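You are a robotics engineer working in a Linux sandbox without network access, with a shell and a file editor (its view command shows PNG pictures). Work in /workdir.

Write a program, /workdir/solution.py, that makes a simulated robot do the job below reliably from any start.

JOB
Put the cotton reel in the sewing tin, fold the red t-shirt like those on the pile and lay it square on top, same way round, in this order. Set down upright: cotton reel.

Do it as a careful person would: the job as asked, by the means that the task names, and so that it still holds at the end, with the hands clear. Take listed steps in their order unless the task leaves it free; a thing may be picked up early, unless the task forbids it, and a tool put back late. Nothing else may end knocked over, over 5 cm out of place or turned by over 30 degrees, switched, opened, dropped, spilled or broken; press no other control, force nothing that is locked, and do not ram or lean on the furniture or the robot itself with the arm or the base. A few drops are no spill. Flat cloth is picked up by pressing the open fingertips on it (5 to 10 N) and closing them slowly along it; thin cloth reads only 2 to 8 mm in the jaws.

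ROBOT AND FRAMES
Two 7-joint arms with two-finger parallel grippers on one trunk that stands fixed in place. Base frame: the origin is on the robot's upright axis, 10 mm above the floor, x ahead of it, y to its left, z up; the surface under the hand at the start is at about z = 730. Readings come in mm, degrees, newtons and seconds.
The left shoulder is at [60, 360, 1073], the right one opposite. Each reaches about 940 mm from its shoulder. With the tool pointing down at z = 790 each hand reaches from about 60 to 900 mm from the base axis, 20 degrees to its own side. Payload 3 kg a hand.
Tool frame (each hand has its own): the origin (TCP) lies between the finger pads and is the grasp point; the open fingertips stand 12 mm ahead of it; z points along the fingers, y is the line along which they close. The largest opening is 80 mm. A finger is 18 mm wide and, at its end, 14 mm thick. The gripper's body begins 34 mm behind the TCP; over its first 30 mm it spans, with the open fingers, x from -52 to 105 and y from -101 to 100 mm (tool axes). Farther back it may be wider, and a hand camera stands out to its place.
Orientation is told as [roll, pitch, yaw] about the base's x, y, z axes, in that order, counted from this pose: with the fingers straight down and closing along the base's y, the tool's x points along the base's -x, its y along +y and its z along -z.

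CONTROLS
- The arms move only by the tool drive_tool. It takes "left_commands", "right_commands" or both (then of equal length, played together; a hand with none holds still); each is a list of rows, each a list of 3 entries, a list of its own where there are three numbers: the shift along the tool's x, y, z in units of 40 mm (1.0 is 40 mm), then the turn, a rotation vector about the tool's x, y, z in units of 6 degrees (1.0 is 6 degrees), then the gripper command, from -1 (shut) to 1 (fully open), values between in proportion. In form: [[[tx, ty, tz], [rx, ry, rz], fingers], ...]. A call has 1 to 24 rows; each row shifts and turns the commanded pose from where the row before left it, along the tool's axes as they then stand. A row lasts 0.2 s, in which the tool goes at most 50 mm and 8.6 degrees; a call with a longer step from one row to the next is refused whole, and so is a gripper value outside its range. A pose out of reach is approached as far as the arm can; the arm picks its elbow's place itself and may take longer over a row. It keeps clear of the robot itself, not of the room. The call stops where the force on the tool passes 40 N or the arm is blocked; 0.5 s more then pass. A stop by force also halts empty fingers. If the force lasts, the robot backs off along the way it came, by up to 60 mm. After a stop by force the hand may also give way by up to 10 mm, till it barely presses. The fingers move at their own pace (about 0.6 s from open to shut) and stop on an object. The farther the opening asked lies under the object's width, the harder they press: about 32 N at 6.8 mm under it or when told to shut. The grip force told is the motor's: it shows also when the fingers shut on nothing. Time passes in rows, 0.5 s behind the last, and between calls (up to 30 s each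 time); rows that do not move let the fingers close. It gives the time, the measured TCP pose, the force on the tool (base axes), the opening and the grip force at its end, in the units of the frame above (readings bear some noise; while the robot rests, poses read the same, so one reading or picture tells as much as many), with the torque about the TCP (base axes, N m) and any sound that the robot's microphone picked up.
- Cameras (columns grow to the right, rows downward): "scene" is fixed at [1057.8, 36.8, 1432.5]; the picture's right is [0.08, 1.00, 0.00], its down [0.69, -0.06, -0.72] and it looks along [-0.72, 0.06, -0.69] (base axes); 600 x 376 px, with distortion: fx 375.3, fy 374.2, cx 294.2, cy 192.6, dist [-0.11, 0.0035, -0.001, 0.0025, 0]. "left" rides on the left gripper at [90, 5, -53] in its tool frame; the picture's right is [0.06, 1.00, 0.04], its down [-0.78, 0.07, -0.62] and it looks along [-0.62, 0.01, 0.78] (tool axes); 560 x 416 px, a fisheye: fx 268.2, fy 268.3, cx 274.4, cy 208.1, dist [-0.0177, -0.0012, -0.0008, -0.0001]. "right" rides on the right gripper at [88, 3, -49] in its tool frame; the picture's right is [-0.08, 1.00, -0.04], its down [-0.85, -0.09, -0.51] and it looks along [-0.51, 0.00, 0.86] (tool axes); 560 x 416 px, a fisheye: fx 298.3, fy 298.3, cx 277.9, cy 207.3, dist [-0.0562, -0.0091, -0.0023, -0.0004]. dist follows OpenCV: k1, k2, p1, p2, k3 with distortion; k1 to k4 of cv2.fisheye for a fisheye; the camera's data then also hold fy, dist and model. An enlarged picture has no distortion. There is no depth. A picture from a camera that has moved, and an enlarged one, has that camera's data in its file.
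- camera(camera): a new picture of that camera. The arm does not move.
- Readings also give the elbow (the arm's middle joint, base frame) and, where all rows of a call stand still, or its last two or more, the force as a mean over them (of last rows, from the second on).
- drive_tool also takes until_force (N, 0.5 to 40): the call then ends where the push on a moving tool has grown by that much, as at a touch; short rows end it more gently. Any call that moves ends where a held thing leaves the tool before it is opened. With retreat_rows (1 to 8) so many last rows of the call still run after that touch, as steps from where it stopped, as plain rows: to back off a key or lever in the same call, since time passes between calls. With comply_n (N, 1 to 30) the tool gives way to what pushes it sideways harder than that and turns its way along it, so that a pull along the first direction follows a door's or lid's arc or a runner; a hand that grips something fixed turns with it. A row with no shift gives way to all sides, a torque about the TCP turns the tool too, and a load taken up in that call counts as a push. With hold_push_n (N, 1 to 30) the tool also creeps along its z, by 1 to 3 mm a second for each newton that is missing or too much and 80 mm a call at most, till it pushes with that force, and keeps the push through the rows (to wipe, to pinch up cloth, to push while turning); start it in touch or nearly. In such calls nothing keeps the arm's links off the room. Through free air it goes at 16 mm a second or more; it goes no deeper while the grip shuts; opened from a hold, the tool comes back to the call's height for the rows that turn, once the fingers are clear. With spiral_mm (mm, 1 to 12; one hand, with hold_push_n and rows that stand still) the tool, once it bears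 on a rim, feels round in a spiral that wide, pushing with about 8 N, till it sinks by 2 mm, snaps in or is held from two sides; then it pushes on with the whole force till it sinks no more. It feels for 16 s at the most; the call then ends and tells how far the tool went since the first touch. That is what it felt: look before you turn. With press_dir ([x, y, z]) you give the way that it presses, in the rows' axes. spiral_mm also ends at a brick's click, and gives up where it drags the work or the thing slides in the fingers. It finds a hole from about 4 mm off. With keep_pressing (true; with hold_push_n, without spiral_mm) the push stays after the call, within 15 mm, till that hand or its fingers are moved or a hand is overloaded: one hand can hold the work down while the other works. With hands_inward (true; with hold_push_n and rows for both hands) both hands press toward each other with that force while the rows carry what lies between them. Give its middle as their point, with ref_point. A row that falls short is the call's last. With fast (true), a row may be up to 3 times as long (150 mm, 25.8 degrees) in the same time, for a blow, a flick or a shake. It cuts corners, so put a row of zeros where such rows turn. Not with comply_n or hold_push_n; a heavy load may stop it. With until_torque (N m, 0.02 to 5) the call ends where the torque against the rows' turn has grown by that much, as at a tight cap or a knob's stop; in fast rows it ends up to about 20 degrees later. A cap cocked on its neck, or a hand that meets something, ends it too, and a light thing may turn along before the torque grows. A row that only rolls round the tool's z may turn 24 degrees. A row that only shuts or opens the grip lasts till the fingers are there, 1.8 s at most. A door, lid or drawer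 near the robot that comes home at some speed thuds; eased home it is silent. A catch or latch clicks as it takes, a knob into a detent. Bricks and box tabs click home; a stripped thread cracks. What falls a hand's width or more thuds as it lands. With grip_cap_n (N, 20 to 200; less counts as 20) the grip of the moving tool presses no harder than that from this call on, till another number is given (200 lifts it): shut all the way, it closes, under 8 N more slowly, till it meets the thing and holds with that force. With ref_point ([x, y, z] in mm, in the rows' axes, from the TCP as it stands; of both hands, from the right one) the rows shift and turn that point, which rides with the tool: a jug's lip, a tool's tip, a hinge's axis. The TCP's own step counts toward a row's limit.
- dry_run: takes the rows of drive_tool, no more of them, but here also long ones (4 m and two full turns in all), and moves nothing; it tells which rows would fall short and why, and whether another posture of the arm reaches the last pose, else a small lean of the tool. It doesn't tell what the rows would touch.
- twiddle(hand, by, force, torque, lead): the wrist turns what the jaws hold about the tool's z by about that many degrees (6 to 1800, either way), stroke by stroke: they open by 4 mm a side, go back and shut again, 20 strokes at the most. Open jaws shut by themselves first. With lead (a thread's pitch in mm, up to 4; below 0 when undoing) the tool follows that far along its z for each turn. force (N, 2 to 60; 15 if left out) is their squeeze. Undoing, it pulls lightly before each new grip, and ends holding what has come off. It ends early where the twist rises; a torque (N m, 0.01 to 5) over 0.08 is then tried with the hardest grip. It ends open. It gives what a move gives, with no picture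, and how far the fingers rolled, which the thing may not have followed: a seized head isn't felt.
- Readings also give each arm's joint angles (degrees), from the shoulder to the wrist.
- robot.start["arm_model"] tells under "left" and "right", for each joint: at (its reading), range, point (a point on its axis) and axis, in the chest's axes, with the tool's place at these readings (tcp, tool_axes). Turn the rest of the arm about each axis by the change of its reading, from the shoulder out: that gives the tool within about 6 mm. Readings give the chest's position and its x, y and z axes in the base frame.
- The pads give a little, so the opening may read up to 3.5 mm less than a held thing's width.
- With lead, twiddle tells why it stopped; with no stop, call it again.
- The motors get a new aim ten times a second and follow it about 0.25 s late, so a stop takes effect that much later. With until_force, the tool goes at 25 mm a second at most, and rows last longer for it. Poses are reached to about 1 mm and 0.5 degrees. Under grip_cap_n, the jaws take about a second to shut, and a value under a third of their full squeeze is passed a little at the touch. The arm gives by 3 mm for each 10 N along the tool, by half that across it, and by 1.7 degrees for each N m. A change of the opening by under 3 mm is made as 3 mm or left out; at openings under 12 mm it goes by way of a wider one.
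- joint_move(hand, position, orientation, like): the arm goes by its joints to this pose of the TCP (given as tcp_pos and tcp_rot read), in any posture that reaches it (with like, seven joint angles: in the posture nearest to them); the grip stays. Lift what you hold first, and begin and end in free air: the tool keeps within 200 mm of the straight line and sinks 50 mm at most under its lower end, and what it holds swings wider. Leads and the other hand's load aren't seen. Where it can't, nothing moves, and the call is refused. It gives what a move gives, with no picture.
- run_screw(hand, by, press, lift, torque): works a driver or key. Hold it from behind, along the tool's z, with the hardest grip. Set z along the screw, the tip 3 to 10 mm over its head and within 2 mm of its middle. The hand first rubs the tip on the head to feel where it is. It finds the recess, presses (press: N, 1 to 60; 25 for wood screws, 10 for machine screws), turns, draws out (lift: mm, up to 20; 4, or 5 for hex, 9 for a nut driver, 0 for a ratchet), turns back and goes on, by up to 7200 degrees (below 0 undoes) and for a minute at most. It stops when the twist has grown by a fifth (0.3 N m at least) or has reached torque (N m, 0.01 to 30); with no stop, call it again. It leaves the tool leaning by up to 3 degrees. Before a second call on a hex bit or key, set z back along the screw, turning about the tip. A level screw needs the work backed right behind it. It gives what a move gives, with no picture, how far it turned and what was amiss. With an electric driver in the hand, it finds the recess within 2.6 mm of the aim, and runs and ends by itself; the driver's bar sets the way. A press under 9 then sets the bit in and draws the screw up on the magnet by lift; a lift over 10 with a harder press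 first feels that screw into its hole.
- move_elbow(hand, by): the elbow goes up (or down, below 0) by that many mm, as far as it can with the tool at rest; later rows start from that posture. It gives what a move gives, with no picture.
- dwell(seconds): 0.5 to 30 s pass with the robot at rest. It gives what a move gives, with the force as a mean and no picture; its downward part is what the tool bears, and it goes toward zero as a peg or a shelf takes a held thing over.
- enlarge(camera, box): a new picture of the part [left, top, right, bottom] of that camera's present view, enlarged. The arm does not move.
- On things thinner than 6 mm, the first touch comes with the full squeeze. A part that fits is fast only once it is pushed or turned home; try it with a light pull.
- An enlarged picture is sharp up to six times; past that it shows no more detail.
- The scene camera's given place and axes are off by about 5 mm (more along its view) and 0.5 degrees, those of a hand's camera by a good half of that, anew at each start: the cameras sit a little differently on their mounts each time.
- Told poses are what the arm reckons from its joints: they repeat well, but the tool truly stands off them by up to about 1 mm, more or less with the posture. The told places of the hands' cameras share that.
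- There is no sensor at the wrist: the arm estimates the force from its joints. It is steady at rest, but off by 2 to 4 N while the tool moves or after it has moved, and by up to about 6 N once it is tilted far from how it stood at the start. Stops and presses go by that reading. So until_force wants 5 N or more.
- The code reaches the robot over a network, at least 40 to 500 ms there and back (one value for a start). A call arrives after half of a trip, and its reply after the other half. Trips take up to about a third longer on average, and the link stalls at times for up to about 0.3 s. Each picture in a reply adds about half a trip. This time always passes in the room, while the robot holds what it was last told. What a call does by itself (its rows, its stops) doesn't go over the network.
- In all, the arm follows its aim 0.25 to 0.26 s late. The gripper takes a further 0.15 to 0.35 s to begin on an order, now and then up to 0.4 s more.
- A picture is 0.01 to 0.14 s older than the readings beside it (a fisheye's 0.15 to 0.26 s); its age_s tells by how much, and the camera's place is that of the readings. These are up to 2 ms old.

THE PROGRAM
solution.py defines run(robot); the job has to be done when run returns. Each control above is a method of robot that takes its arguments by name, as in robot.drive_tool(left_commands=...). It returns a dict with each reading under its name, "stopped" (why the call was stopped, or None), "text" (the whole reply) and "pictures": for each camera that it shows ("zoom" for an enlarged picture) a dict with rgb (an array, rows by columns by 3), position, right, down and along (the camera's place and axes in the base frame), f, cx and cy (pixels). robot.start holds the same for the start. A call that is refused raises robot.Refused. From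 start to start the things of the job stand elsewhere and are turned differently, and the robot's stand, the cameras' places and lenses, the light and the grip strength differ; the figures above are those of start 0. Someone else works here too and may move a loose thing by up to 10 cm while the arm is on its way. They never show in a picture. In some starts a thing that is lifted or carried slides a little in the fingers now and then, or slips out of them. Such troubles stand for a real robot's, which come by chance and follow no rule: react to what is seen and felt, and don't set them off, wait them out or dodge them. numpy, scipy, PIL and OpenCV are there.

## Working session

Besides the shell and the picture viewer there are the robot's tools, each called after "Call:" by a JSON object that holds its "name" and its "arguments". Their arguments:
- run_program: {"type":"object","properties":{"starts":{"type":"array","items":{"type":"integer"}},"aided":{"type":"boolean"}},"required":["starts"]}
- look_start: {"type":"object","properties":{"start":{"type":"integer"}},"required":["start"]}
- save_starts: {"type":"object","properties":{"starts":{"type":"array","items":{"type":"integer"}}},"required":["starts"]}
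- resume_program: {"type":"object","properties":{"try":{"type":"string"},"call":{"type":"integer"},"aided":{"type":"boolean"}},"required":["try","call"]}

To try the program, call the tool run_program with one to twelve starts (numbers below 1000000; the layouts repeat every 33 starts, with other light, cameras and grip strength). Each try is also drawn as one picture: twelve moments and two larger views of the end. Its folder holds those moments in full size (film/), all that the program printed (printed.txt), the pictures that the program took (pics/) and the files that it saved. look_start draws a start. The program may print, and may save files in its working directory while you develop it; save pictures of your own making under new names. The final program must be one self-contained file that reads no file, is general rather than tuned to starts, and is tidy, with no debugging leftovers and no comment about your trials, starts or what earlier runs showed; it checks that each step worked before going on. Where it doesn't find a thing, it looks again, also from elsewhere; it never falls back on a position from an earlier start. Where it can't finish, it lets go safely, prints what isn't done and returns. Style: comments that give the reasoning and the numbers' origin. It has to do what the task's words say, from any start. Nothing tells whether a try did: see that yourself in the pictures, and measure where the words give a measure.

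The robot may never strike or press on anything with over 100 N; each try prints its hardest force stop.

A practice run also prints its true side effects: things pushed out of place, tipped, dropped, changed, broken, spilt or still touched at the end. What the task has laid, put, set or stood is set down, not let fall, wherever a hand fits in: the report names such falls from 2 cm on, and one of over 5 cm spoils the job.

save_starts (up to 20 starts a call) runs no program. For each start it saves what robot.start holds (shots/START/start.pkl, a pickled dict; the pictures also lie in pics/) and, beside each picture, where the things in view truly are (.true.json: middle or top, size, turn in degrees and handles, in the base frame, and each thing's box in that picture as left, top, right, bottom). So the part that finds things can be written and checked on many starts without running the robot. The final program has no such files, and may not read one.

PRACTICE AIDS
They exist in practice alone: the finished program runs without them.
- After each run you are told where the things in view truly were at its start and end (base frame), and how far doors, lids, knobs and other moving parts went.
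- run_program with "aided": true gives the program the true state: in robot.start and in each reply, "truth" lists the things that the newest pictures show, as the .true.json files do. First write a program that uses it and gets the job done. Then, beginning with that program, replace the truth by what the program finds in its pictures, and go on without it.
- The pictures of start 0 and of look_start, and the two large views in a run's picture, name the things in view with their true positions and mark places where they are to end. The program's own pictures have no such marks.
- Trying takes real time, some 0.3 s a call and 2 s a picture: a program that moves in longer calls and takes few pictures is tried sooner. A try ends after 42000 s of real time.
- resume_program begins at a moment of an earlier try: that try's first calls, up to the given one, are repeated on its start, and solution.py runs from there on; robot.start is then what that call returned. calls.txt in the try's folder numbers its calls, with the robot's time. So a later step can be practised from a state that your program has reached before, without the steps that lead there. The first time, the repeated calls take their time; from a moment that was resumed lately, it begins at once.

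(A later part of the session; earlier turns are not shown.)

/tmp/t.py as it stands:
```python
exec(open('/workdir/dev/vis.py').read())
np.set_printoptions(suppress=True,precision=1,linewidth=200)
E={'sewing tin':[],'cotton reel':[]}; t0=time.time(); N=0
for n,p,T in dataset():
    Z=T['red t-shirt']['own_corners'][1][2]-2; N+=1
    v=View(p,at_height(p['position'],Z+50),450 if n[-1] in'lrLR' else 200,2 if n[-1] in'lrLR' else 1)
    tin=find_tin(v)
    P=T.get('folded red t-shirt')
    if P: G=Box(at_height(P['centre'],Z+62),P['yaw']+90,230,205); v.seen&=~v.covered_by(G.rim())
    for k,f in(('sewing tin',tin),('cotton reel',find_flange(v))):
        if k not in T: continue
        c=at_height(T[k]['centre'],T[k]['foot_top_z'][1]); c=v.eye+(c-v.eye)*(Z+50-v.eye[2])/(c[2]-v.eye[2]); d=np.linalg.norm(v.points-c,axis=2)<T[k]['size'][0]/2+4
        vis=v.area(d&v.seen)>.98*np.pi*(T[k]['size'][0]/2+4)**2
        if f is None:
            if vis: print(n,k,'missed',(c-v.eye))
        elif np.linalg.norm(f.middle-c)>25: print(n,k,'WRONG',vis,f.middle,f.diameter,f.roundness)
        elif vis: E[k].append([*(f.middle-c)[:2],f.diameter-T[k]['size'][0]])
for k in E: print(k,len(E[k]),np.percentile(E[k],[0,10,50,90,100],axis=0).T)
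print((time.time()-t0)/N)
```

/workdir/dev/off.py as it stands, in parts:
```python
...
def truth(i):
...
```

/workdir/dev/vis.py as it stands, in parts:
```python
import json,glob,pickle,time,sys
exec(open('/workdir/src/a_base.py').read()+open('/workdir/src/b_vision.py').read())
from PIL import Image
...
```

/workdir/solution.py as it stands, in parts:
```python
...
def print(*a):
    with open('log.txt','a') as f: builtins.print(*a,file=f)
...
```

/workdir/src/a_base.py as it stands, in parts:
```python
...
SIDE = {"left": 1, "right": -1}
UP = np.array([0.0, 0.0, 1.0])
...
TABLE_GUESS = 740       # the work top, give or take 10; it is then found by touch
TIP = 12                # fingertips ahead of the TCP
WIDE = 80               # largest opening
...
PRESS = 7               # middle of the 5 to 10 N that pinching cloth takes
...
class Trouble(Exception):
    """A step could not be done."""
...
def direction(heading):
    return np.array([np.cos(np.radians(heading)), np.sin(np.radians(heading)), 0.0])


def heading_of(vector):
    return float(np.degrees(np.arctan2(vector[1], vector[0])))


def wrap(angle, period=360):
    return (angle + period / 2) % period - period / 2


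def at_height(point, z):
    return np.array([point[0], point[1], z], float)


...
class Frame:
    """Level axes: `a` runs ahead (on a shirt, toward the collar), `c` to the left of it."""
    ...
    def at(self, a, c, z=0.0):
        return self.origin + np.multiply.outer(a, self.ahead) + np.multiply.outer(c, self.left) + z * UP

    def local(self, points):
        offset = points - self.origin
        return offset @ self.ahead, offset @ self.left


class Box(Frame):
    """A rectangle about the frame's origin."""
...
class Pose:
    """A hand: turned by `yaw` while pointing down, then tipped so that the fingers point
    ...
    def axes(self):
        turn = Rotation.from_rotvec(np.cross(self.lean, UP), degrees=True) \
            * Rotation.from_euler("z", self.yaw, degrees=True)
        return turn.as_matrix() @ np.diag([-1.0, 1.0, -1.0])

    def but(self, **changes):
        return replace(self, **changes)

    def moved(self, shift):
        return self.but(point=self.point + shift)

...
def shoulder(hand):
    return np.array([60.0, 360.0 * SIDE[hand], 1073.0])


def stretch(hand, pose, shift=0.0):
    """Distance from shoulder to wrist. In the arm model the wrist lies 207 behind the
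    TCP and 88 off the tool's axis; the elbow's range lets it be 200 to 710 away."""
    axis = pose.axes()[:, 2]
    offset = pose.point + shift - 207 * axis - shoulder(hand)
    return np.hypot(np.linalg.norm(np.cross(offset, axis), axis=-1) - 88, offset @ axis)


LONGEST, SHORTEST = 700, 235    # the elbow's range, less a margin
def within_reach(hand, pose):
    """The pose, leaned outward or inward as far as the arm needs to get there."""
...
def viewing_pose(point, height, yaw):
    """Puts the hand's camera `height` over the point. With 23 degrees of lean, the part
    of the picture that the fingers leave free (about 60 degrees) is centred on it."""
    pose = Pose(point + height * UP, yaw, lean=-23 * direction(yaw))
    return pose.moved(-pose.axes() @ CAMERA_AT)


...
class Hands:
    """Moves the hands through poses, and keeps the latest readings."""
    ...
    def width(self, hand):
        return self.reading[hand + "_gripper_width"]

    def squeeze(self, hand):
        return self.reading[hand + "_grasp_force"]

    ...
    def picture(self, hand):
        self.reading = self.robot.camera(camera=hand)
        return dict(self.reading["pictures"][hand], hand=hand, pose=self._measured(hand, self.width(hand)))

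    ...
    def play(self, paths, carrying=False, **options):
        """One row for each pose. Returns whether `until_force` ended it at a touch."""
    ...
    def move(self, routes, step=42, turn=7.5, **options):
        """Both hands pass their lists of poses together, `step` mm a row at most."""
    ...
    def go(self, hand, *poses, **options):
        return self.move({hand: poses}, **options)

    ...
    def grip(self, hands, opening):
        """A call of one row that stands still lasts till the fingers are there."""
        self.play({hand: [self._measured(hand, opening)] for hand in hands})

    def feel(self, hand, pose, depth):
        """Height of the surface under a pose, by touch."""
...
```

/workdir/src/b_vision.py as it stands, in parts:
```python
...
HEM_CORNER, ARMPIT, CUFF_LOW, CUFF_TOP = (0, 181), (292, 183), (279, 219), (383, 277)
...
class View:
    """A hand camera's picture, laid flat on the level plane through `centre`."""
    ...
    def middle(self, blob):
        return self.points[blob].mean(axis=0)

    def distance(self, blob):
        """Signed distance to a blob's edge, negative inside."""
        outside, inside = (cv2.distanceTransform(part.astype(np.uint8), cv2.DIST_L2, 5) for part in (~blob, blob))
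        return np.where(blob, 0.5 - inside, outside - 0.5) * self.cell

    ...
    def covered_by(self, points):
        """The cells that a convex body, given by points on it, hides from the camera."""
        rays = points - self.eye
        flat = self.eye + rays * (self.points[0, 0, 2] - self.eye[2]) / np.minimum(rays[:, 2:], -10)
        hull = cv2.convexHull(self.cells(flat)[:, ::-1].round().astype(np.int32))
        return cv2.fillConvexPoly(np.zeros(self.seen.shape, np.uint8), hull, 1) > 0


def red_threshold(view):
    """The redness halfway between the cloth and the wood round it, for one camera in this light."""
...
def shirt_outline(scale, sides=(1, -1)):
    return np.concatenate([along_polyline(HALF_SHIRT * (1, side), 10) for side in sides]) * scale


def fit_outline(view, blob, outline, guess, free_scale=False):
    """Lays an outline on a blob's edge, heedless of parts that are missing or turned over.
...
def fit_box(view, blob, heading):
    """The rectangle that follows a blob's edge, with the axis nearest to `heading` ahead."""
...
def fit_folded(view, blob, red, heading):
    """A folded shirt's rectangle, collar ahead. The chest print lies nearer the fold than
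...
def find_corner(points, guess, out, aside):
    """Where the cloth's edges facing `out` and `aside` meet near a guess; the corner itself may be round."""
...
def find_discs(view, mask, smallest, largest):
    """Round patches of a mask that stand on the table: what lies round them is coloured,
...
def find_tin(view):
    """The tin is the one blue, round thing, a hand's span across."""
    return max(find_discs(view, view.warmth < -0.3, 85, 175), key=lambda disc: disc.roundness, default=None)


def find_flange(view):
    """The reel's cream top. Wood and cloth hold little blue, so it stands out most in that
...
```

```bash
cd /workdir; python3 - <<'E'
s=open('src/b_vision.py').read()
s=s.replace('''    """The tin is the one blue, round thing, a hand's span across."""
    return max(find_discs(view, view.warmth < -0.3, 85, 175), key=lambda disc: disc.roundness, default=None)
''','''    """The tin is the one blue, round thing, a hand's span across. Glare pales its floor,
    so paler levels are tried too."""
    discs = [disc for level in (-0.3, -0.05, 0.2) for disc in find_discs(view, view.warmth < level, 85, 175)
             if np.percentile(view.warmth[disc.blob], 25) < -0.45]
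    return max(discs, key=lambda disc: disc.roundness, default=None)
''')
open('src/b_vision.py','w').write(s)
E
python3 /tmp/t.py
cat > src/c_job.py <<'E'
# ---------------------------------------------------------------- the job

REEL_HEIGHT = 48    # usual for a reel, and about that of the tin; the true one is triangulated
PILE_HEIGHT = 60    # three shirts; the true one is found by touch


@dataclass(frozen=True)
class Pinch:
    """A grip on the edge that faces `out`, `inset` from the corner toward `aside`. One
    finger stands `bite` inside that edge, the other sweeps in from beside the cloth."""
    corner: np.ndarray
    out: np.ndarray
    aside: np.ndarray
    inset: float
    bite: float
    yaw: float

    def pose(self):
        opening = self.bite + 16
        point = self.corner - self.inset * self.aside + (opening / 2 - self.bite) * self.out
        # 3 degrees lower the outer fingertip by the cloth's thickness, onto the table.
        return Pose(point + (TIP + 3) * UP, self.yaw, opening, -3 * self.out)


class Job:
    def __init__(self, robot):
        self.hands = Hands(robot)
        self.table = TABLE_GUESS
        self.red = {}           # for each camera, the redness that parts cloth from wood
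        self.tin = self.pile = None
        self.shirt = None       # frame at the middle of the hem
        self.scale = 1.0
        self.ground = None      # hull of all that was seen lying on the table

    # -- getting about

    def travel(self, hand, pose):
        """Up, across and down, well over the pile, the tallest thing on the table."""
        start = self.hands.pose[hand]
        high = [within_reach(hand, end.but(point=at_height(end.point, max(end.point[2], self.table + 130))))
                for end in (start, pose)]
        self.hands.go(hand, *high, within_reach(hand, pose))

    def park(self, hand):
        """Out of the other arm's way and of its camera's."""
        side = SIDE[hand]
        self.travel(hand, Pose(np.array([470, 430 * side, self.table + 260]), -90 * side))

    def look(self, hand, point, height, radius, yaw=None):
        self.travel(hand, viewing_pose(point, height, -90 * SIDE[hand] if yaw is None else yaw))
        return self.glance(hand, point, radius)

    def glance(self, hand, point, radius):
        return View(self.hands.picture(hand), point, radius, max(1.0, radius / 250))

    def cloth(self, view):
        """The shirt in a view: the largest red patch that is neither the pile nor in the tin."""
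        mask = view.redness > self.red[view.picture["hand"]]
        if self.pile:
            rim = self.pile_rim()
            mask &= ~view.covered_by(np.concatenate([rim, rim + (self.table - rim[0, 2]) * UP]))
        blobs = view.blobs(mask, 1500)
        if not blobs:
            raise Trouble("the t-shirt is not to be seen")
        return blobs[0]

    def survey(self, point, height=540):
        self.park("right")
        view = self.look("left", at_height(point, self.table + 4), height, 0.85 * height)
        return view, self.cloth(view)

    def pile_rim(self):
        """The lower shirts of a pile stand out from the top one by up to 15."""
        return Box(self.pile.origin, self.pile.heading, self.pile.length + 30, self.pile.width + 30).rim()

    def obstacles(self):
        """Points along the upper edges of the tin, the pile and the left arm's foot."""
        circle = np.array([direction(angle) for angle in range(0, 360, 12)])
        return np.concatenate([self.pile_rim(), at_height(self.tin.middle, self.table + 60)
                               + circle * (self.tin.diameter / 2 + 4), shoulder("left") + 115 * circle])

    def workable(self, hand, pose, shifts):
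        """For each shift of a pose near the table: is it in reach, with the hand clear?"""
        x, y, z = np.moveaxis((self.obstacles() - (pose.point + shifts)[:, None]) @ pose.axes(), -1, 0)
        body = (np.abs(x) < 52) & (np.abs(y) < 108)
        camera = (x > 0) & (x < 130) & (np.abs(y) < 45)
        reach = stretch(hand, pose, shifts)
        return (reach > SHORTEST) & (reach < LONGEST - 6) & ~((body | camera) & (z < -28)).any(axis=1)

    def least_shift(self, poses, pushing, outline, supported):
        """The shortest slide of the cloth after which all poses are workable, its outline is
        clear of the other things and the `supported` points are surely over the table."""
        steps = np.arange(-260, 261, 10)
        shifts = np.array([(x, y, 0) for x in steps for y in steps], float)
        shifts = shifts[np.argsort(np.linalg.norm(shifts, axis=1))]
        for hand, pose in poses:
            shifts = shifts[self.workable(hand, pose, shifts)]
        if len(shifts) and not shifts[0].any():
            return shifts[0]
        for hand, pose in pushing.items():
            shifts = shifts[self.workable(hand, pose, shifts)]
        hull, obstacles = cv2.convexHull(outline[:, :2].astype(np.float32)), self.obstacles()
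        for shift in shifts:
            if all(cv2.pointPolygonTest(self.ground, point[:2] + shift[:2], True) > -15 for point in supported) \
                    and all(cv2.pointPolygonTest(hull, point[:2] - shift[:2], True) < -10 for point in obstacles):
                return shift
        raise Trouble("there is no room to work on the t-shirt")

    # -- finding the things

    def find_shirt(self):
        """Looks from above where the left hand starts, then from other places."""
        start = self.hands.pose["left"].point
        for x, y in [(560, start[1] - 60), (680, 200), (500, 420), (500, 80)]:
            view = self.look("left", np.array([x, y, self.table + 3]), 560, 560)
            self.red["left"] = red_threshold(view)
            if self.red["left"] is None:
                continue
            blob = self.cloth(view)
            guesses = [Frame(view.middle(blob) - 250 * direction(heading), heading) for heading in range(-180, 180, 45)]
            frame, scale, share = max((fit_outline(view, blob, shirt_outline(1), guess, True) for guess in guesses),
                                      key=lambda fit: fit[2])
            if share > 0.6:
                self.shirt, self.scale = Frame(at_height(frame.origin, self.table), wrap(frame.heading)), scale
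                return
        raise Trouble("no spread t-shirt was found")

    def search(self, find, name, height, likely):
        """Looks for a thing with the right hand's camera, first where it is likely to be."""
        for x, y in [likely[:2], (450, -100), (700, -150), (650, -400), (420, -350), (450, 120)]:
            found = find(self.look("right", np.array([x, y, self.table + height]), 430, 420))
            if found:
                return found
        raise Trouble(f"the {name} was not found")

    def pile_in(self, view):
        if not self.red.get("right"):
            self.red["right"] = red_threshold(view)
        if not self.red["right"]:
            return None
        for blob in view.blobs(view.redness > self.red["right"], 25000, 90000):
            box = fit_folded(view, blob, self.red["right"], self.shirt.heading)
            if abs(self.shirt.local(box.origin)[1]) > 300 or self.pile:
                return box
        return None

    def flange_in(self, view):
        view.seen &= ~view.covered_by(self.pile.rim())      # its print is pale too
        return find_flange(view)

    def take_stock(self):
        self.park("right")
        self.find_shirt()
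        self.table = self.hands.feel("left", Pose(self.shirt.at(200, 0, 50), -90), 70) - 2.5    # less two layers
        self.find_shirt()
        if abs(self.shirt.heading) > 45:
            raise Trouble("the t-shirt's hem is not toward the robot")
        self.park("left")

        rough = self.search(self.pile_in, "pile", PILE_HEIGHT - 10, self.shirt.at(80, -460))
        touch = within_reach("right", Pose(rough.at(40, 30, 60), 90, 20))
        self.travel("right", touch.moved(50 * UP))
        self.pile = Box(at_height(rough.origin, self.hands.feel("right", touch, 90)), rough.heading, 0, 0)
        self.measure_pile()

        self.tin = self.search(find_tin, "sewing tin", REEL_HEIGHT, self.pile.at(280, 40))
        lying = [self.shirt.at(*shirt_outline(self.scale).T), self.pile.rim(), [self.tin.middle]]
        self.ground = cv2.convexHull(np.concatenate(lying)[:, :2].astype(np.float32))

    def measure_pile(self):
        """From straight above, the top shirt hides the lower ones; its edge is 10 under its top."""
        for _ in range(3):
            box = self.pile_in(self.look("right", self.pile.at(0, 0, -10), 320, 260))
            if not box:
                raise Trouble("the pile was not found again")
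            box.origin = box.at(0, 0, 10)
            centred = np.linalg.norm(box.origin - self.pile.origin) < 30
            self.pile = box
            if centred:
                return

    # -- the reel

    def sight_reel(self, top, yaw):
        """Top of the reel, where the lines of sight from two heights over it cross."""
        lines = []
        for height in (130, 50):
            self.hands.go("right", Pose(top + height * UP, yaw))
            view = self.glance("right", top, 170)
            flange = self.flange_in(view)
            if not flange:
                return None
            lines.append((view.eye, flange.middle - view.eye))
            top = flange.middle
        (first, first_ray), (second, second_ray) = lines
        share = np.linalg.lstsq(np.stack([first_ray, -second_ray], axis=1), second - first, rcond=None)[0]
        crossing = second + share[1] * second_ray
        agree = np.linalg.norm(first + share[0] * first_ray - crossing) < 5 and abs(crossing[2] - top[2]) < 15
        return crossing if agree else None

    def stow_reel(self):
        likely = self.shirt.at(40, -240)
        for _ in range(5):
            likely = self.search(self.flange_in, "cotton reel", REEL_HEIGHT, likely).middle
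            if np.linalg.norm(likely - self.tin.middle) < self.tin.diameter / 2 - 10:
                return
            # Jaws along the pile's side keep the gripper's long body off it.
            yaw = self.pile.heading + 90 + round(-self.pile.heading / 180) * 180
            self.travel("right", Pose(likely + 130 * UP, yaw))
            top = self.sight_reel(likely, yaw)
            if top is None:
                continue
            self.hands.go("right", Pose(top + 30 * UP, yaw), Pose(top - 10 * UP, yaw), step=20)
            self.hands.grip(["right"], 0)
            try:
                if self.hands.width("right") > 15:
                    self.carry_reel()
                    likely = self.tin.middle
            except Slipped:
                likely = self.hands.pose["right"].point
            self.hands.grip(["right"], 50)
            self.hands.shift(["right"], 90 * UP)
        raise Trouble("the cotton reel could not be stood in the tin")

    def carry_reel(self):
        held = self.hands.pose["right"]
        for _ in range(3):
            over = within_reach("right", held.but(point=at_height(self.tin.middle, held.point[2] + 110)))
            self.hands.go("right", self.hands.pose["right"].but(point=at_height(self.hands.pose["right"].point, over.point[2])), over, carrying=True)
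            tin = find_tin(self.glance("right", self.tin.middle, 220)) or self.tin
            there = np.linalg.norm(tin.middle - self.tin.middle) < 25
            self.tin = tin
            if there:
                break
        down = over.but(point=at_height(self.tin.middle, held.point[2]))
        self.hands.go("right", down.moved(80 * UP), down.moved(25 * UP), step=25, carrying=True)
        self.hands.go("right", down.moved(-12 * UP), step=4, until_force=5, carrying=True)

    # -- handling cloth

    def slide(self, pushing, shift, turn=0.0):
        """Cloth clings to the fingertips and to itself better than to the table, so all
        its layers follow open fingertips that press on it."""
        for hand, pose in pushing.items():
            self.travel(hand, pose.moved(50 * UP))
        self.hands.move({hand: [pose.moved(10 * UP)] for hand, pose in pushing.items()}, step=20)
        self.hands.play({hand: [self.hands.pose[hand]] * 6 for hand in pushing}, hold_push_n=PRESS)
        self.hands.move({hand: [self.hands.pose[hand].moved(shift).but(yaw=pose.yaw + turn)]
                         for hand, pose in pushing.items()}, step=15, hold_push_n=PRESS)
        self.hands.shift(pushing, 60 * UP)

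    def pinch(self, pinches):
        """Takes hold with both hands, aiming by a close look, and tries again where one is empty."""
        for _ in range(3):
            aimed = {}
            for hand, pinch in pinches.items():
                self.travel(hand, pinch.pose().moved(65 * UP))
                view = self.glance(hand, pinch.corner + 4 * UP, 110)
                corner = find_corner(view.points[self.cloth(view)], pinch.corner, pinch.out, pinch.aside)
                if corner is None:
                    raise Trouble("the t-shirt's edge is not where it was seen")
                aimed[hand] = replace(pinch, corner=corner)
            self.close_on({hand: pinch.pose() for hand, pinch in aimed.items()},
                          {hand: -pinch.out / 2 for hand, pinch in aimed.items()})
            pinches = {hand: replace(pinch, bite=pinch.bite + 6) for hand, pinch in aimed.items()
                       if self.hands.width(hand) < 1.2}
            if not pinches:
                return
            self.hands.grip(pinches, 35)
        raise Trouble("the cloth could not be pinched up")

    def close_on(self, poses, drift):
        """Presses the fingertips down and shuts them slowly. For each mm of closing the hand
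        goes by `drift`, a row later since the fingers lag; half a mm keeps one finger in place."""
        self.hands.move({hand: [pose.moved(35 * UP), pose.moved(6 * UP)] for hand, pose in poses.items()}, step=20)
        rows = int(max(pose.opening for pose in poses.values()) / 5.5)
        paths = {}
        for hand, pose in poses.items():
            # Orders under 3 mm are left out, so the last 12 are shut in one.
            openings = [pose.opening] * 4 + list(np.linspace(pose.opening, 12, rows)) + [0] * 3
            paths[hand] = [self.hands.pose[hand].moved(drift[hand] * (pose.opening - max(before, 3))).but(opening=now)
                           for before, now in zip(openings, openings[1:])]
        self.hands.play(paths, hold_push_n=PRESS)
        self.hands.grip(poses, 0)

    def let_go(self, onward, opening=40):
        """Opens, then goes on a little, so that the trailing fingers brush the edge flat."""
        self.hands.grip(SIDE, opening)
        self.hands.shift(SIDE, 25 * onward + 4 * UP, 40 * onward + 55 * UP, step=20)

    # -- folding

    def side_pinches(self, side):
        """Left hand at the cuff, right hand at the hem's corner, cameras away from the robot."""
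        shirt = self.shirt
        low, top, hem = (shirt.at(a * self.scale, side * c * self.scale) for a, c in (CUFF_LOW, CUFF_TOP, HEM_CORNER))
        cuff = heading_of(top - low)
        return {"left": Pinch(top, direction(cuff + 90 * side), direction(cuff), 35, 18, cuff - 180),
                "right": Pinch(hem, side * shirt.left, -shirt.ahead, 18, 18, shirt.heading + 180)}

    def fold_arc(self, pose, side):
        """Takes a pinched edge over to its mirror image in the fold line. The arc lies between
        a half circle, which would drag the shirt, and a triangle, which would let the flap sag."""
        a, c = self.shirt.local(pose.point)
        line = side * (self.pile.width / 2 + FOLD_ROOM)
        twist = 2 * wrap(self.shirt.heading - pose.yaw, 180)
        arc = []
        for share in np.linspace(0, 1, 15)[1:]:
            across = (np.cos(np.pi * share) + 1 - 2 * share) / 2
            rise = 0.85 * (np.sin(np.pi * share) + 1 - abs(1 - 2 * share)) / 2
            point = self.shirt.at(a, line + (c - line) * across, TIP + 3 + abs(c - line) * rise + 14 * share)
            arc.append(Pose(point, pose.yaw + twist * share, 0, 25 * share * side * self.shirt.left))
        return arc

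    def see_shirt(self, open_sides):
        """Finds the shirt anew by the sides that still lie open."""
        view, blob = self.survey(self.shirt.at(250, 45 * sum(open_sides)))
        outline = shirt_outline(self.scale)
        outline = outline[np.isin(np.sign(outline[:, 1]), open_sides) | (np.abs(outline[:, 1]) < 70)]
        frame, _, share = fit_outline(view, blob, outline, self.shirt)
        if share < 0.4:
            raise Trouble("the t-shirt has lost its shape")
        self.shirt = frame
        return view.points[blob]

    def bring_side_in_reach(self, side, open_sides):
        for _ in range(4):
            cloth = self.see_shirt(open_sides)
            pinches = self.side_pinches(side)
            poses = [(hand, pose) for hand, pinch in pinches.items()
                     for pose in (pinch.pose(), self.fold_arc(pinch.pose(), side)[-1])]
            # Cloth can be pulled but not pushed: the hands press near the side that leads.
            shirt = self.shirt
            if side < 0:
                pushing = {"left": Pose(shirt.at(230, 150, TIP + 3), shirt.heading - 90)}
            else:
                pushing = {"left": Pose(shirt.at(385, -85, TIP + 5), shirt.heading - 90),
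                           "right": Pose(shirt.at(45, -65, TIP + 5), shirt.heading + 180, 30)}
            shift = self.least_shift(poses, pushing, cloth, [pinches["right"].corner])
            if not shift.any():
                return
            shift *= 1 + 12 / np.linalg.norm(shift)     # the cloth stretches before it follows
            self.slide(pushing, shift)
            self.shirt = Frame(shirt.origin + shift, shirt.heading)
        raise Trouble("the t-shirt could not be slid into reach")

    def fold_side(self, side, open_sides):
        self.bring_side_in_reach(side, open_sides)
        self.pinch(self.side_pinches(side))
        self.hands.move({hand: self.fold_arc(self.hands.pose[hand], side) for hand in SIDE}, carrying=True)
        self.let_go(-side * self.shirt.left)

    def fold_sides(self):
        self.fold_side(-1, (1, -1))
        self.fold_side(1, (1,))

    def see_strip(self):
        view, blob = self.survey(self.shirt.at(250, 0), 450)
        strip = fit_box(view, blob, self.shirt.heading)
        points = view.points[blob]
        corners = {hand: find_corner(points, at_height(strip.at(strip.length / 2, side * strip.width / 2), self.table),
                                     strip.ahead, side * strip.left) for hand, side in SIDE.items()}
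        if strip.width > self.pile.width + 60 or any(corner is None for corner in corners.values()):
            raise Trouble("the t-shirt's sides did not stay folded")
        return strip, points, {hand: Pinch(corners[hand], strip.ahead, side * strip.left, 20, SH_BITE,
                                           strip.heading - 90 * side) for hand, side in SIDE.items()}

    def fold_in_half(self):
        hem = None
        for _ in range(4):
            strip, cloth, pinches = self.see_strip()
            shoulders = np.mean([pinch.corner for pinch in pinches.values()], axis=0)
            if hem is None:
                hem = strip.local(shoulders)[0] + strip.length / 2     # its distance from the shoulders
            poses = [(hand, pinch.pose()) for hand, pinch in pinches.items()]
            shift = self.least_shift(poses, {}, cloth, [shoulders - 300 * strip.ahead])
            if not shift.any():
                break
            shift *= 1 + 10 / np.linalg.norm(shift)
            back = max(0, -shift @ strip.ahead)
            press = Pose(shoulders - min(hem - back - 45, 240) * strip.ahead + (TIP + 5) * UP, strip.heading - 90)
            self.slide({"left": press}, shift)
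            self.shirt = Frame(self.shirt.origin + shift, strip.heading)
        else:
            raise Trouble("the t-shirt could not be slid into reach")

        self.pinch(pinches)
        held = Frame(at_height(np.mean([pose.point for pose in self.hands.pose.values()], axis=0), self.table), strip.heading)
        length = hem - SH_BITE
        self.carry(held, [(-8, 55, 0), (-45, 140, 8), (-90, 200, 12)])
        view = self.glance("left", held.at(-300, 0, 3), 260)
        a, c = held.local(view.points[self.cloth(view)])
        end = np.percentile(a[(np.abs(c) < 70) & (a < -150)], 0.5)
        note("hem", hem, end)
        self.carry(held, [(end + 235, 205, 15), (end + 165, 165, 20), (end + 100, 105, 25), (end + 62, 60, 25),
                          (end + SH_BITE + 14, 36, 25)])
        self.let_go(-held.ahead)
        self.packet = Frame(held.at(end + 120, 0), held.heading + 180)

    def carry(self, frame, stations, splay=0.0, apart=0.0, step=22):
        """Both hands side by side through stations (a, z, lean ahead), keeping their distance."""
        half = np.linalg.norm(self.hands.pose["left"].point - self.hands.pose["right"].point) / 2
        self.hands.move({hand: [Pose(frame.at(a, side * half, z), frame.heading - side * (90 + splay), 0,
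                                     lean * frame.ahead - side * apart * frame.left) for a, z, lean in stations]
                         for hand, side in SIDE.items()}, step=step, carrying=True)

    def see_packet(self):
        view, blob = self.survey(self.packet.origin, 380)
        self.packet = fit_folded(view, blob, self.red["left"], self.packet.heading)
        self.packet.origin[2] = self.table
        return view.points[blob]

    def turn_packet(self):
        for _ in range(4):
            self.see_packet()
            packet = self.packet
            # The lay-down can make up for some 25 degrees.
            turn = wrap(self.pile.heading - 15 - packet.heading)
            goal = Box(packet.origin, packet.heading + turn, packet.length, packet.width)
            poses = [(hand, self.corner_pose(goal, side, goal.at(goal.length / 2, side * goal.width / 2)))
                     for hand, side in SIDE.items()]
            circle = packet.origin + np.hypot(packet.length, packet.width) / 2 * np.array([direction(angle) for angle in range(0, 360, 30)])
            swept = circle if abs(turn) > 25 else goal.rim()
            shift = self.least_shift(poses, {}, swept, goal.rim()[::4])
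            if abs(turn) < 12 and not shift.any():
                return
            turn *= 1.12
            self.slide({"left": Pose(packet.at(0, 0, TIP + 10), -75 - turn / 2)}, shift * 1.1, turn)
            self.packet = Frame(packet.origin + shift, goal.heading)
        raise Trouble("the folded t-shirt could not be turned")

    def corner_pose(self, packet, side, corner):
        return Pose(corner - 24 * packet.ahead - side * 14 * packet.left + TIP * UP, packet.heading - side * (90 + SPLAY),
                    WIDE)

    def lay_on_pile(self):
        self.turn_packet()
        packet = self.packet
        poses = {}
        for hand, side in SIDE.items():
            guess = packet.at(packet.length / 2, side * packet.width / 2)
            self.travel(hand, self.corner_pose(packet, side, guess).moved(75 * UP + 15 * side * packet.left))
            view = self.glance(hand, guess + 8 * UP, 110)
            poses[hand] = self.corner_pose(packet, side, find_corner(view.points[self.cloth(view)], guess, packet.ahead, side * packet.left))
        self.close_on(poses, {hand: np.zeros(3) for hand in SIDE})
        held = Frame(at_height(np.mean([pose.point for pose in self.hands.pose.values()], axis=0), self.table), packet.heading)
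        self.carry(held, [(-10, 70, 8), (-60, 170, 15), (-100, 240, 15), (-100, 310, 15)], SPLAY, 10)
        pile = self.pile
        self.carry(pile, [(-110, 245, 15), (-110, 185, 15), (-55, 150, 15), (10, 90, 12), (55, 50, 8)], SPLAY, 12)
        self.carry(pile, [(pile.length / 2 - 20, 22, 0)], SPLAY, 6)
        self.hands.grip(SIDE, 75)
        self.hands.shift(SIDE, 70 * UP, step=20)
        self.park("left")
        self.look("right", pile.origin, 300, 260)


FOLD_ROOM = 7
SH_BITE = 26
SPLAY = 32
E
cat > dev/wrap.py <<'E'

# ---- dev
import builtins,traceback,time
np.set_printoptions(suppress=True,precision=0,linewidth=200)
def note(*a):
    with open('log.txt','a') as f: builtins.print(*[round(x,1) if isinstance(x,float) else x for x in a],file=f)
class Spy:
    def __init__(s,r): s.r=r; s.start=r.start; s.Refused=r.Refused; s.n=0; s.truth={}; s.take(r.start)
    def take(s,rep):
        for t in rep.get('truth') or []:
            k=t['name']+('_top' if 'top' in t else '')
            if k.startswith('folded') and k in s.truth and s.truth[k]['centre'][2]>t['centre'][2]+8: continue
            s.truth[k]=t
    def __getattr__(s,name):
        def f(**kw):
            rep=getattr(s.r,name)(**kw); s.n+=1; s.take(rep)
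            if rep.get('stopped') and 'until_force' not in kw: note('  #%d STOP'%s.n,rep['stopped'][:110])
            for l in rep['text'].split('\n'):
                if 'out of reach' in l: note('  #%d'%s.n,l[:6],l[56:170])
            return rep
        return f
def tell(job,F,tag):
    s=job.hands.robot.truth.get('red t-shirt')
    if not s: return
    L=lambda P:np.c_[np.array(F.local(np.array(P))).T,np.array(P)[:,2]-F.origin[2]].round().astype(int).tolist()
    note('   ',tag,'own',L(s['own_corners']),'neck',L([s['neck']])[0],'cor',[p[:2] for p in L(s['corners'])],'top %.0f'%(s['top_z']-F.origin[2]))
def hook(name,after):
    f=getattr(Job,name)
    def g(self,*a,**k):
        n=self.hands.robot.n; r=f(self,*a,**k); after(self,'#%d-%d t%.0f %s'%(n,self.hands.robot.n,self.hands.reading['clock'],name),a,r); return r
    setattr(Job,name,g)
def box(b): return '%s h%.1f %.0fx%.0f'%(b.origin,b.heading,b.length,b.width)
hook('take_stock',lambda s,t,a,r:note(t,s.table,s.scale*100,'pile',box(s.pile),'tin',s.tin.middle,s.tin.diameter))
hook('stow_reel',lambda s,t,a,r:note(t))
hook('slide',lambda s,t,a,r:note(t,*a[1:]))
hook('close_on',lambda s,t,a,r:note(t,*['%s w%.1f g%.0f z%.0f'%(h[0],s.hands.width(h),s.hands.squeeze(h),s.hands.pose[h].point[2]-s.table) for h in a[0]]))
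hook('see_shirt',lambda s,t,a,r:(note(t,s.shirt.origin,s.shirt.heading),tell(s,s.shirt,'')))
hook('see_strip',lambda s,t,a,r:(note(t,box(r[0])),tell(s,r[0],'')))
hook('see_packet',lambda s,t,a,r:(note(t,box(s.packet)),tell(s,s.packet,'')))
hook('lay_on_pile',lambda s,t,a,r:(note(t),tell(s,s.pile,'END')))
def snap(job,P,rad=200):
    c=job.hands.robot.camera(camera='scene')['pictures']['scene']; d=P-c['position']; x,y=d@c['right']/(d@c['along']),d@c['down']/(d@c['along']); g=1+c['dist'][0]*(x*x+y*y)
    u,v=c['cx']+c['f']*x*g,c['cy']+c['fy']*y*g; r=rad*c['f']/np.linalg.norm(d); H,W=c['rgb'].shape[:2]
    try: job.hands.robot.enlarge(camera='scene',box=[int(max(0,u-r)),int(max(0,v-.7*r)),int(min(W,u+r)),int(min(H,v+.7*r))])
    except Exception: pass
def guarded(f):
    def run(robot):
        t0=time.time(); job=Job(Spy(robot))
        try: f(job)
        except Exception: note(traceback.format_exc()[-700:])
        note('real',time.time()-t0)
    return run
E
cat > dev/m_all.py <<'E'
@guarded
def run(job):
    job.take_stock(); job.stow_reel(); job.fold_sides(); job.fold_in_half(); job.lay_on_pile(); snap(job,job.pile.origin)
E
cat > dev/mk2.sh <<'E'
cd /workdir; cat src/a_base.py src/b_vision.py src/c_job.py dev/wrap.py "$@" > solution.py; python3 -m py_compile solution.py; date
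E
bash dev/mk2.sh dev/m_all.py
```

```text
5l sewing tin WRONG False [ 766.6 -131.2  782. ] 112.46739959716797 0.7529366007007249
5r sewing tin WRONG False [ 783.7 -183.   782. ] 160.83062744140625 0.7316582985867351
6r sewing tin WRONG True [ 744.6 -127.   782. ] 152.63504028320312 0.7434782201872223
9r sewing tin WRONG True [ 765.3 -138.8  782. ] 154.9333953857422 0.7300703405441533
20l sewing tin missed [ 199.1 -385.6 -268.5]
25r sewing tin WRONG True [ 738.8 -249.6  796. ] 165.02694702148438 0.7777666188611589
22SL cotton reel missed [-255.4 -309.4 -508.3]
sewing tin 53 [[-23.6 -15.9  -8.9  -0.3   3.3]
 [ -8.2  -3.3  -0.2   3.   17.6]
 [ -3.   -0.2  17.1  32.9  41.5]]
cotton reel 71 [[-8.4 -3.9 -0.9  3.3  4.9]
 [-5.4 -2.9  0.3  4.4  8.6]
 [-3.5 -1.   1.3  5.1  7.5]]
0.08451209465662639
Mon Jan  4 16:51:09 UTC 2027
```

```bash
cd /workdir && wc -l src/* dev/wrap.py dev/m_all.py solution.py && cat src/a_base.py
```

```text
  251 src/a_base.py
  204 src/b_vision.py
  459 src/c_job.py
   52 dev/wrap.py
    3 dev/m_all.py
  969 solution.py
 1938 total
"""Put the cotton reel in the sewing tin, then fold the t-shirt and lay it on the pile.

The shirt lies face down with its hem toward the robot. Both hands fold its two sides
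in and then its collar end back over the hem, which brings the chest on top. The packet
is turned on the table until it faces the way of the pile, taken by its two collar
corners and drawn onto the pile. Where a grip is out of reach or too near the tin or the
pile, the cloth is first slid along the table under the fingertips.

Lengths are in mm, angles in degrees, forces in N, all in the base frame.
"""
import re
from dataclasses import dataclass, field, replace

import cv2
import numpy as np
from scipy import ndimage
from scipy.optimize import least_squares
from scipy.spatial.transform import Rotation

SIDE = {"left": 1, "right": -1}
UP = np.array([0.0, 0.0, 1.0])

# From the robot's description.
TABLE_GUESS = 740       # the work top, give or take 10; it is then found by touch
TIP = 12                # fingertips ahead of the TCP
WIDE = 80               # largest opening
CAMERA_AT = (89, 4, -51)  # about where a hand's camera sits in the tool frame
PRESS = 7               # middle of the 5 to 10 N that pinching cloth takes
MAX_ROWS = 24


class Trouble(Exception):
    """A step could not be done."""


class Slipped(Trouble):
    """What a hand held has left it."""


# ---------------------------------------------------------------- geometry

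def direction(heading):
    return np.array([np.cos(np.radians(heading)), np.sin(np.radians(heading)), 0.0])


def heading_of(vector):
    return float(np.degrees(np.arctan2(vector[1], vector[0])))


def wrap(angle, period=360):
    return (angle + period / 2) % period - period / 2


def at_height(point, z):
    return np.array([point[0], point[1], z], float)


def along_polyline(corners, spacing):
    """Points about `spacing` apart on the lines between the corners."""
    corners = np.asarray(corners, float)
    return np.concatenate([np.linspace(a, b, max(1, round(np.linalg.norm(b - a) / spacing)), endpoint=False)
                           for a, b in zip(corners, corners[1:])])


class Frame:
    """Level axes: `a` runs ahead (on a shirt, toward the collar), `c` to the left of it."""

    def __init__(self, origin, heading):
        self.origin, self.heading = np.asarray(origin, float), heading
        self.ahead, self.left = direction(heading), direction(heading + 90)

    def at(self, a, c, z=0.0):
        return self.origin + np.multiply.outer(a, self.ahead) + np.multiply.outer(c, self.left) + z * UP

    def local(self, points):
        offset = points - self.origin
        return offset @ self.ahead, offset @ self.left


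class Box(Frame):
    """A rectangle about the frame's origin."""

    def __init__(self, origin, heading, length, width):
        super().__init__(origin, heading)
        self.length, self.width = length, width

    def rim(self):
        corners = np.array([(1, 1), (1, -1), (-1, -1), (-1, 1), (1, 1)]) * (self.length / 2, self.width / 2)
        return self.at(*along_polyline(corners, 15).T)


@dataclass(frozen=True)
class Pose:
    """A hand: turned by `yaw` while pointing down, then tipped so that the fingers point
    toward the level vector `lean` by as many degrees as that is long."""
    point: np.ndarray
    yaw: float
    opening: float = WIDE
    lean: np.ndarray = field(default_factory=lambda: np.zeros(3))

    def axes(self):
        turn = Rotation.from_rotvec(np.cross(self.lean, UP), degrees=True) \
            * Rotation.from_euler("z", self.yaw, degrees=True)
        return turn.as_matrix() @ np.diag([-1.0, 1.0, -1.0])

    def but(self, **changes):
        return replace(self, **changes)

    def moved(self, shift):
        return self.but(point=self.point + shift)

    def toward(self, other, share):
        return Pose(*(mine + share * (theirs - mine) for mine, theirs in zip(vars(self).values(),
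                                                                             vars(other).values())))


def shoulder(hand):
    return np.array([60.0, 360.0 * SIDE[hand], 1073.0])


def stretch(hand, pose, shift=0.0):
    """Distance from shoulder to wrist. In the arm model the wrist lies 207 behind the
    TCP and 88 off the tool's axis; the elbow's range lets it be 200 to 710 away."""
    axis = pose.axes()[:, 2]
    offset = pose.point + shift - 207 * axis - shoulder(hand)
    return np.hypot(np.linalg.norm(np.cross(offset, axis), axis=-1) - 88, offset @ axis)


LONGEST, SHORTEST = 700, 235    # the elbow's range, less a margin


def within_reach(hand, pose):
    """The pose, leaned outward or inward as far as the arm needs to get there."""
    outward = direction(heading_of(pose.point - shoulder(hand)))
    for _ in range(20):
        reach = stretch(hand, pose)
        if SHORTEST <= reach <= LONGEST:
            break
        pose = pose.but(lean=pose.lean + (2 if reach > LONGEST else -2) * outward)
    return pose


def viewing_pose(point, height, yaw):
    """Puts the hand's camera `height` over the point. With 23 degrees of lean, the part
    of the picture that the fingers leave free (about 60 degrees) is centred on it."""
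    pose = Pose(point + height * UP, yaw, lean=-23 * direction(yaw))
    return pose.moved(-pose.axes() @ CAMERA_AT)


# ---------------------------------------------------------------- motion

class Hands:
    """Moves the hands through poses, and keeps the latest readings."""

    def __init__(self, robot):
        self.robot, self.reading = robot, robot.start
        self.pose = {hand: self._measured(hand, self.width(hand)) for hand in SIDE}

    def width(self, hand):
        return self.reading[hand + "_gripper_width"]

    def squeeze(self, hand):
        return self.reading[hand + "_grasp_force"]

    def _measured(self, hand, opening):
        point = np.array(self.reading[hand + "_tcp_pos"], float)
        turn = Rotation.from_euler("xyz", self.reading[hand + "_tcp_rot"], degrees=True)
        fingers = turn.apply(-UP)
        lean = np.degrees(np.arccos(min(1.0, -fingers[2]))) * direction(heading_of(fingers))
        yaw = (Rotation.from_rotvec(np.cross(UP, lean), degrees=True) * turn).as_rotvec(degrees=True)[2]
        # Count the yaw from the middle of the last joint's range, so that no turn passes its stop.
        middle = heading_of(point - shoulder(hand)) - 45 * SIDE[hand]
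        return Pose(point, middle + wrap(yaw - middle), opening, lean)

    def picture(self, hand):
        self.reading = self.robot.camera(camera=hand)
        return dict(self.reading["pictures"][hand], hand=hand, pose=self._measured(hand, self.width(hand)))

    def _rows(self, hand, path):
        rows, last = [], self._measured(hand, 0)
        for pose in path:
            axes = last.axes()
            turn = Rotation.from_matrix(axes.T @ pose.axes()).as_rotvec(degrees=True)
            rows.append([((pose.point - last.point) @ axes / 40).tolist(), (turn / 6).tolist(),
                         float(np.clip(2 * pose.opening / WIDE - 1, -1, 1))])
            last = pose
        return rows

    def play(self, paths, carrying=False, **options):
        """One row for each pose. Returns whether `until_force` ended it at a touch."""
        while any(paths.values()):
            part = {hand: path[:MAX_ROWS] for hand, path in paths.items()}
            commands = {hand + "_commands": self._rows(hand, path) for hand, path in part.items()}
            self.reading = self.robot.drive_tool(**commands, **options)
            stopped = self.reading["stopped"] or ""
            row = re.search(r"row (\d+)", stopped)
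            done = int(row.group(1)) if row else MAX_ROWS
            astray = False
            for hand, path in part.items():
                aim = path[:done][-1]
                self.pose[hand] = self._measured(hand, aim.opening)
                astray |= np.linalg.norm(self.pose[hand].point - aim.point) > 12
            if "left the tool" in stopped:
                # Cloth that shifts between closing or opening fingers is told as that too.
                if carrying:
                    raise Slipped("it slipped out of the fingers")
                self.move({hand: [path[:done][-1]] for hand, path in part.items()}, **options)
            elif stopped and "until_force" in options:
                return True
            elif stopped:
                raise Trouble("the arm was stopped: " + stopped)
            elif astray and "out of reach" in self.reading["text"]:
                raise Trouble("a pose was out of reach")
            paths = {hand: path[done:] for hand, path in paths.items()}
        return False

    def move(self, routes, step=42, turn=7.5, **options):
        """Both hands pass their lists of poses together, `step` mm a row at most."""
        last, paths = dict(self.pose), {hand: [] for hand in routes}
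        for poses in zip(*routes.values()):
            aims = dict(zip(routes, poses))
            count = int(np.ceil(max(
                max(1, np.linalg.norm(aim.point - last[hand].point) / step,
                    np.hypot(1.1 * (aim.yaw - last[hand].yaw), 1.1 * np.linalg.norm(aim.lean - last[hand].lean)) / turn)
                for hand, aim in aims.items())))
            for hand, aim in aims.items():
                paths[hand] += [last[hand].toward(aim, (row + 1) / count).but(opening=aim.opening)
                                for row in range(count)]
            last = aims
        return self.play(paths, **options)

    def go(self, hand, *poses, **options):
        return self.move({hand: poses}, **options)

    def shift(self, hands, *shifts, **options):
        self.move({hand: [self.pose[hand].moved(shift) for shift in shifts] for hand in hands}, **options)

    def grip(self, hands, opening):
        """A call of one row that stands still lasts till the fingers are there."""
        self.play({hand: [self._measured(hand, opening)] for hand in hands})

    def feel(self, hand, pose, depth):
        """Height of the surface under a pose, by touch."""
        self.go(hand, pose.moved(50 * UP), pose)
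        if not self.go(hand, pose.moved(-depth * UP), step=4, until_force=5):
            raise Trouble("no surface where one was expected")
        height = self.pose[hand].point[2] - TIP
        self.go(hand, pose.moved(50 * UP))
        return height
```

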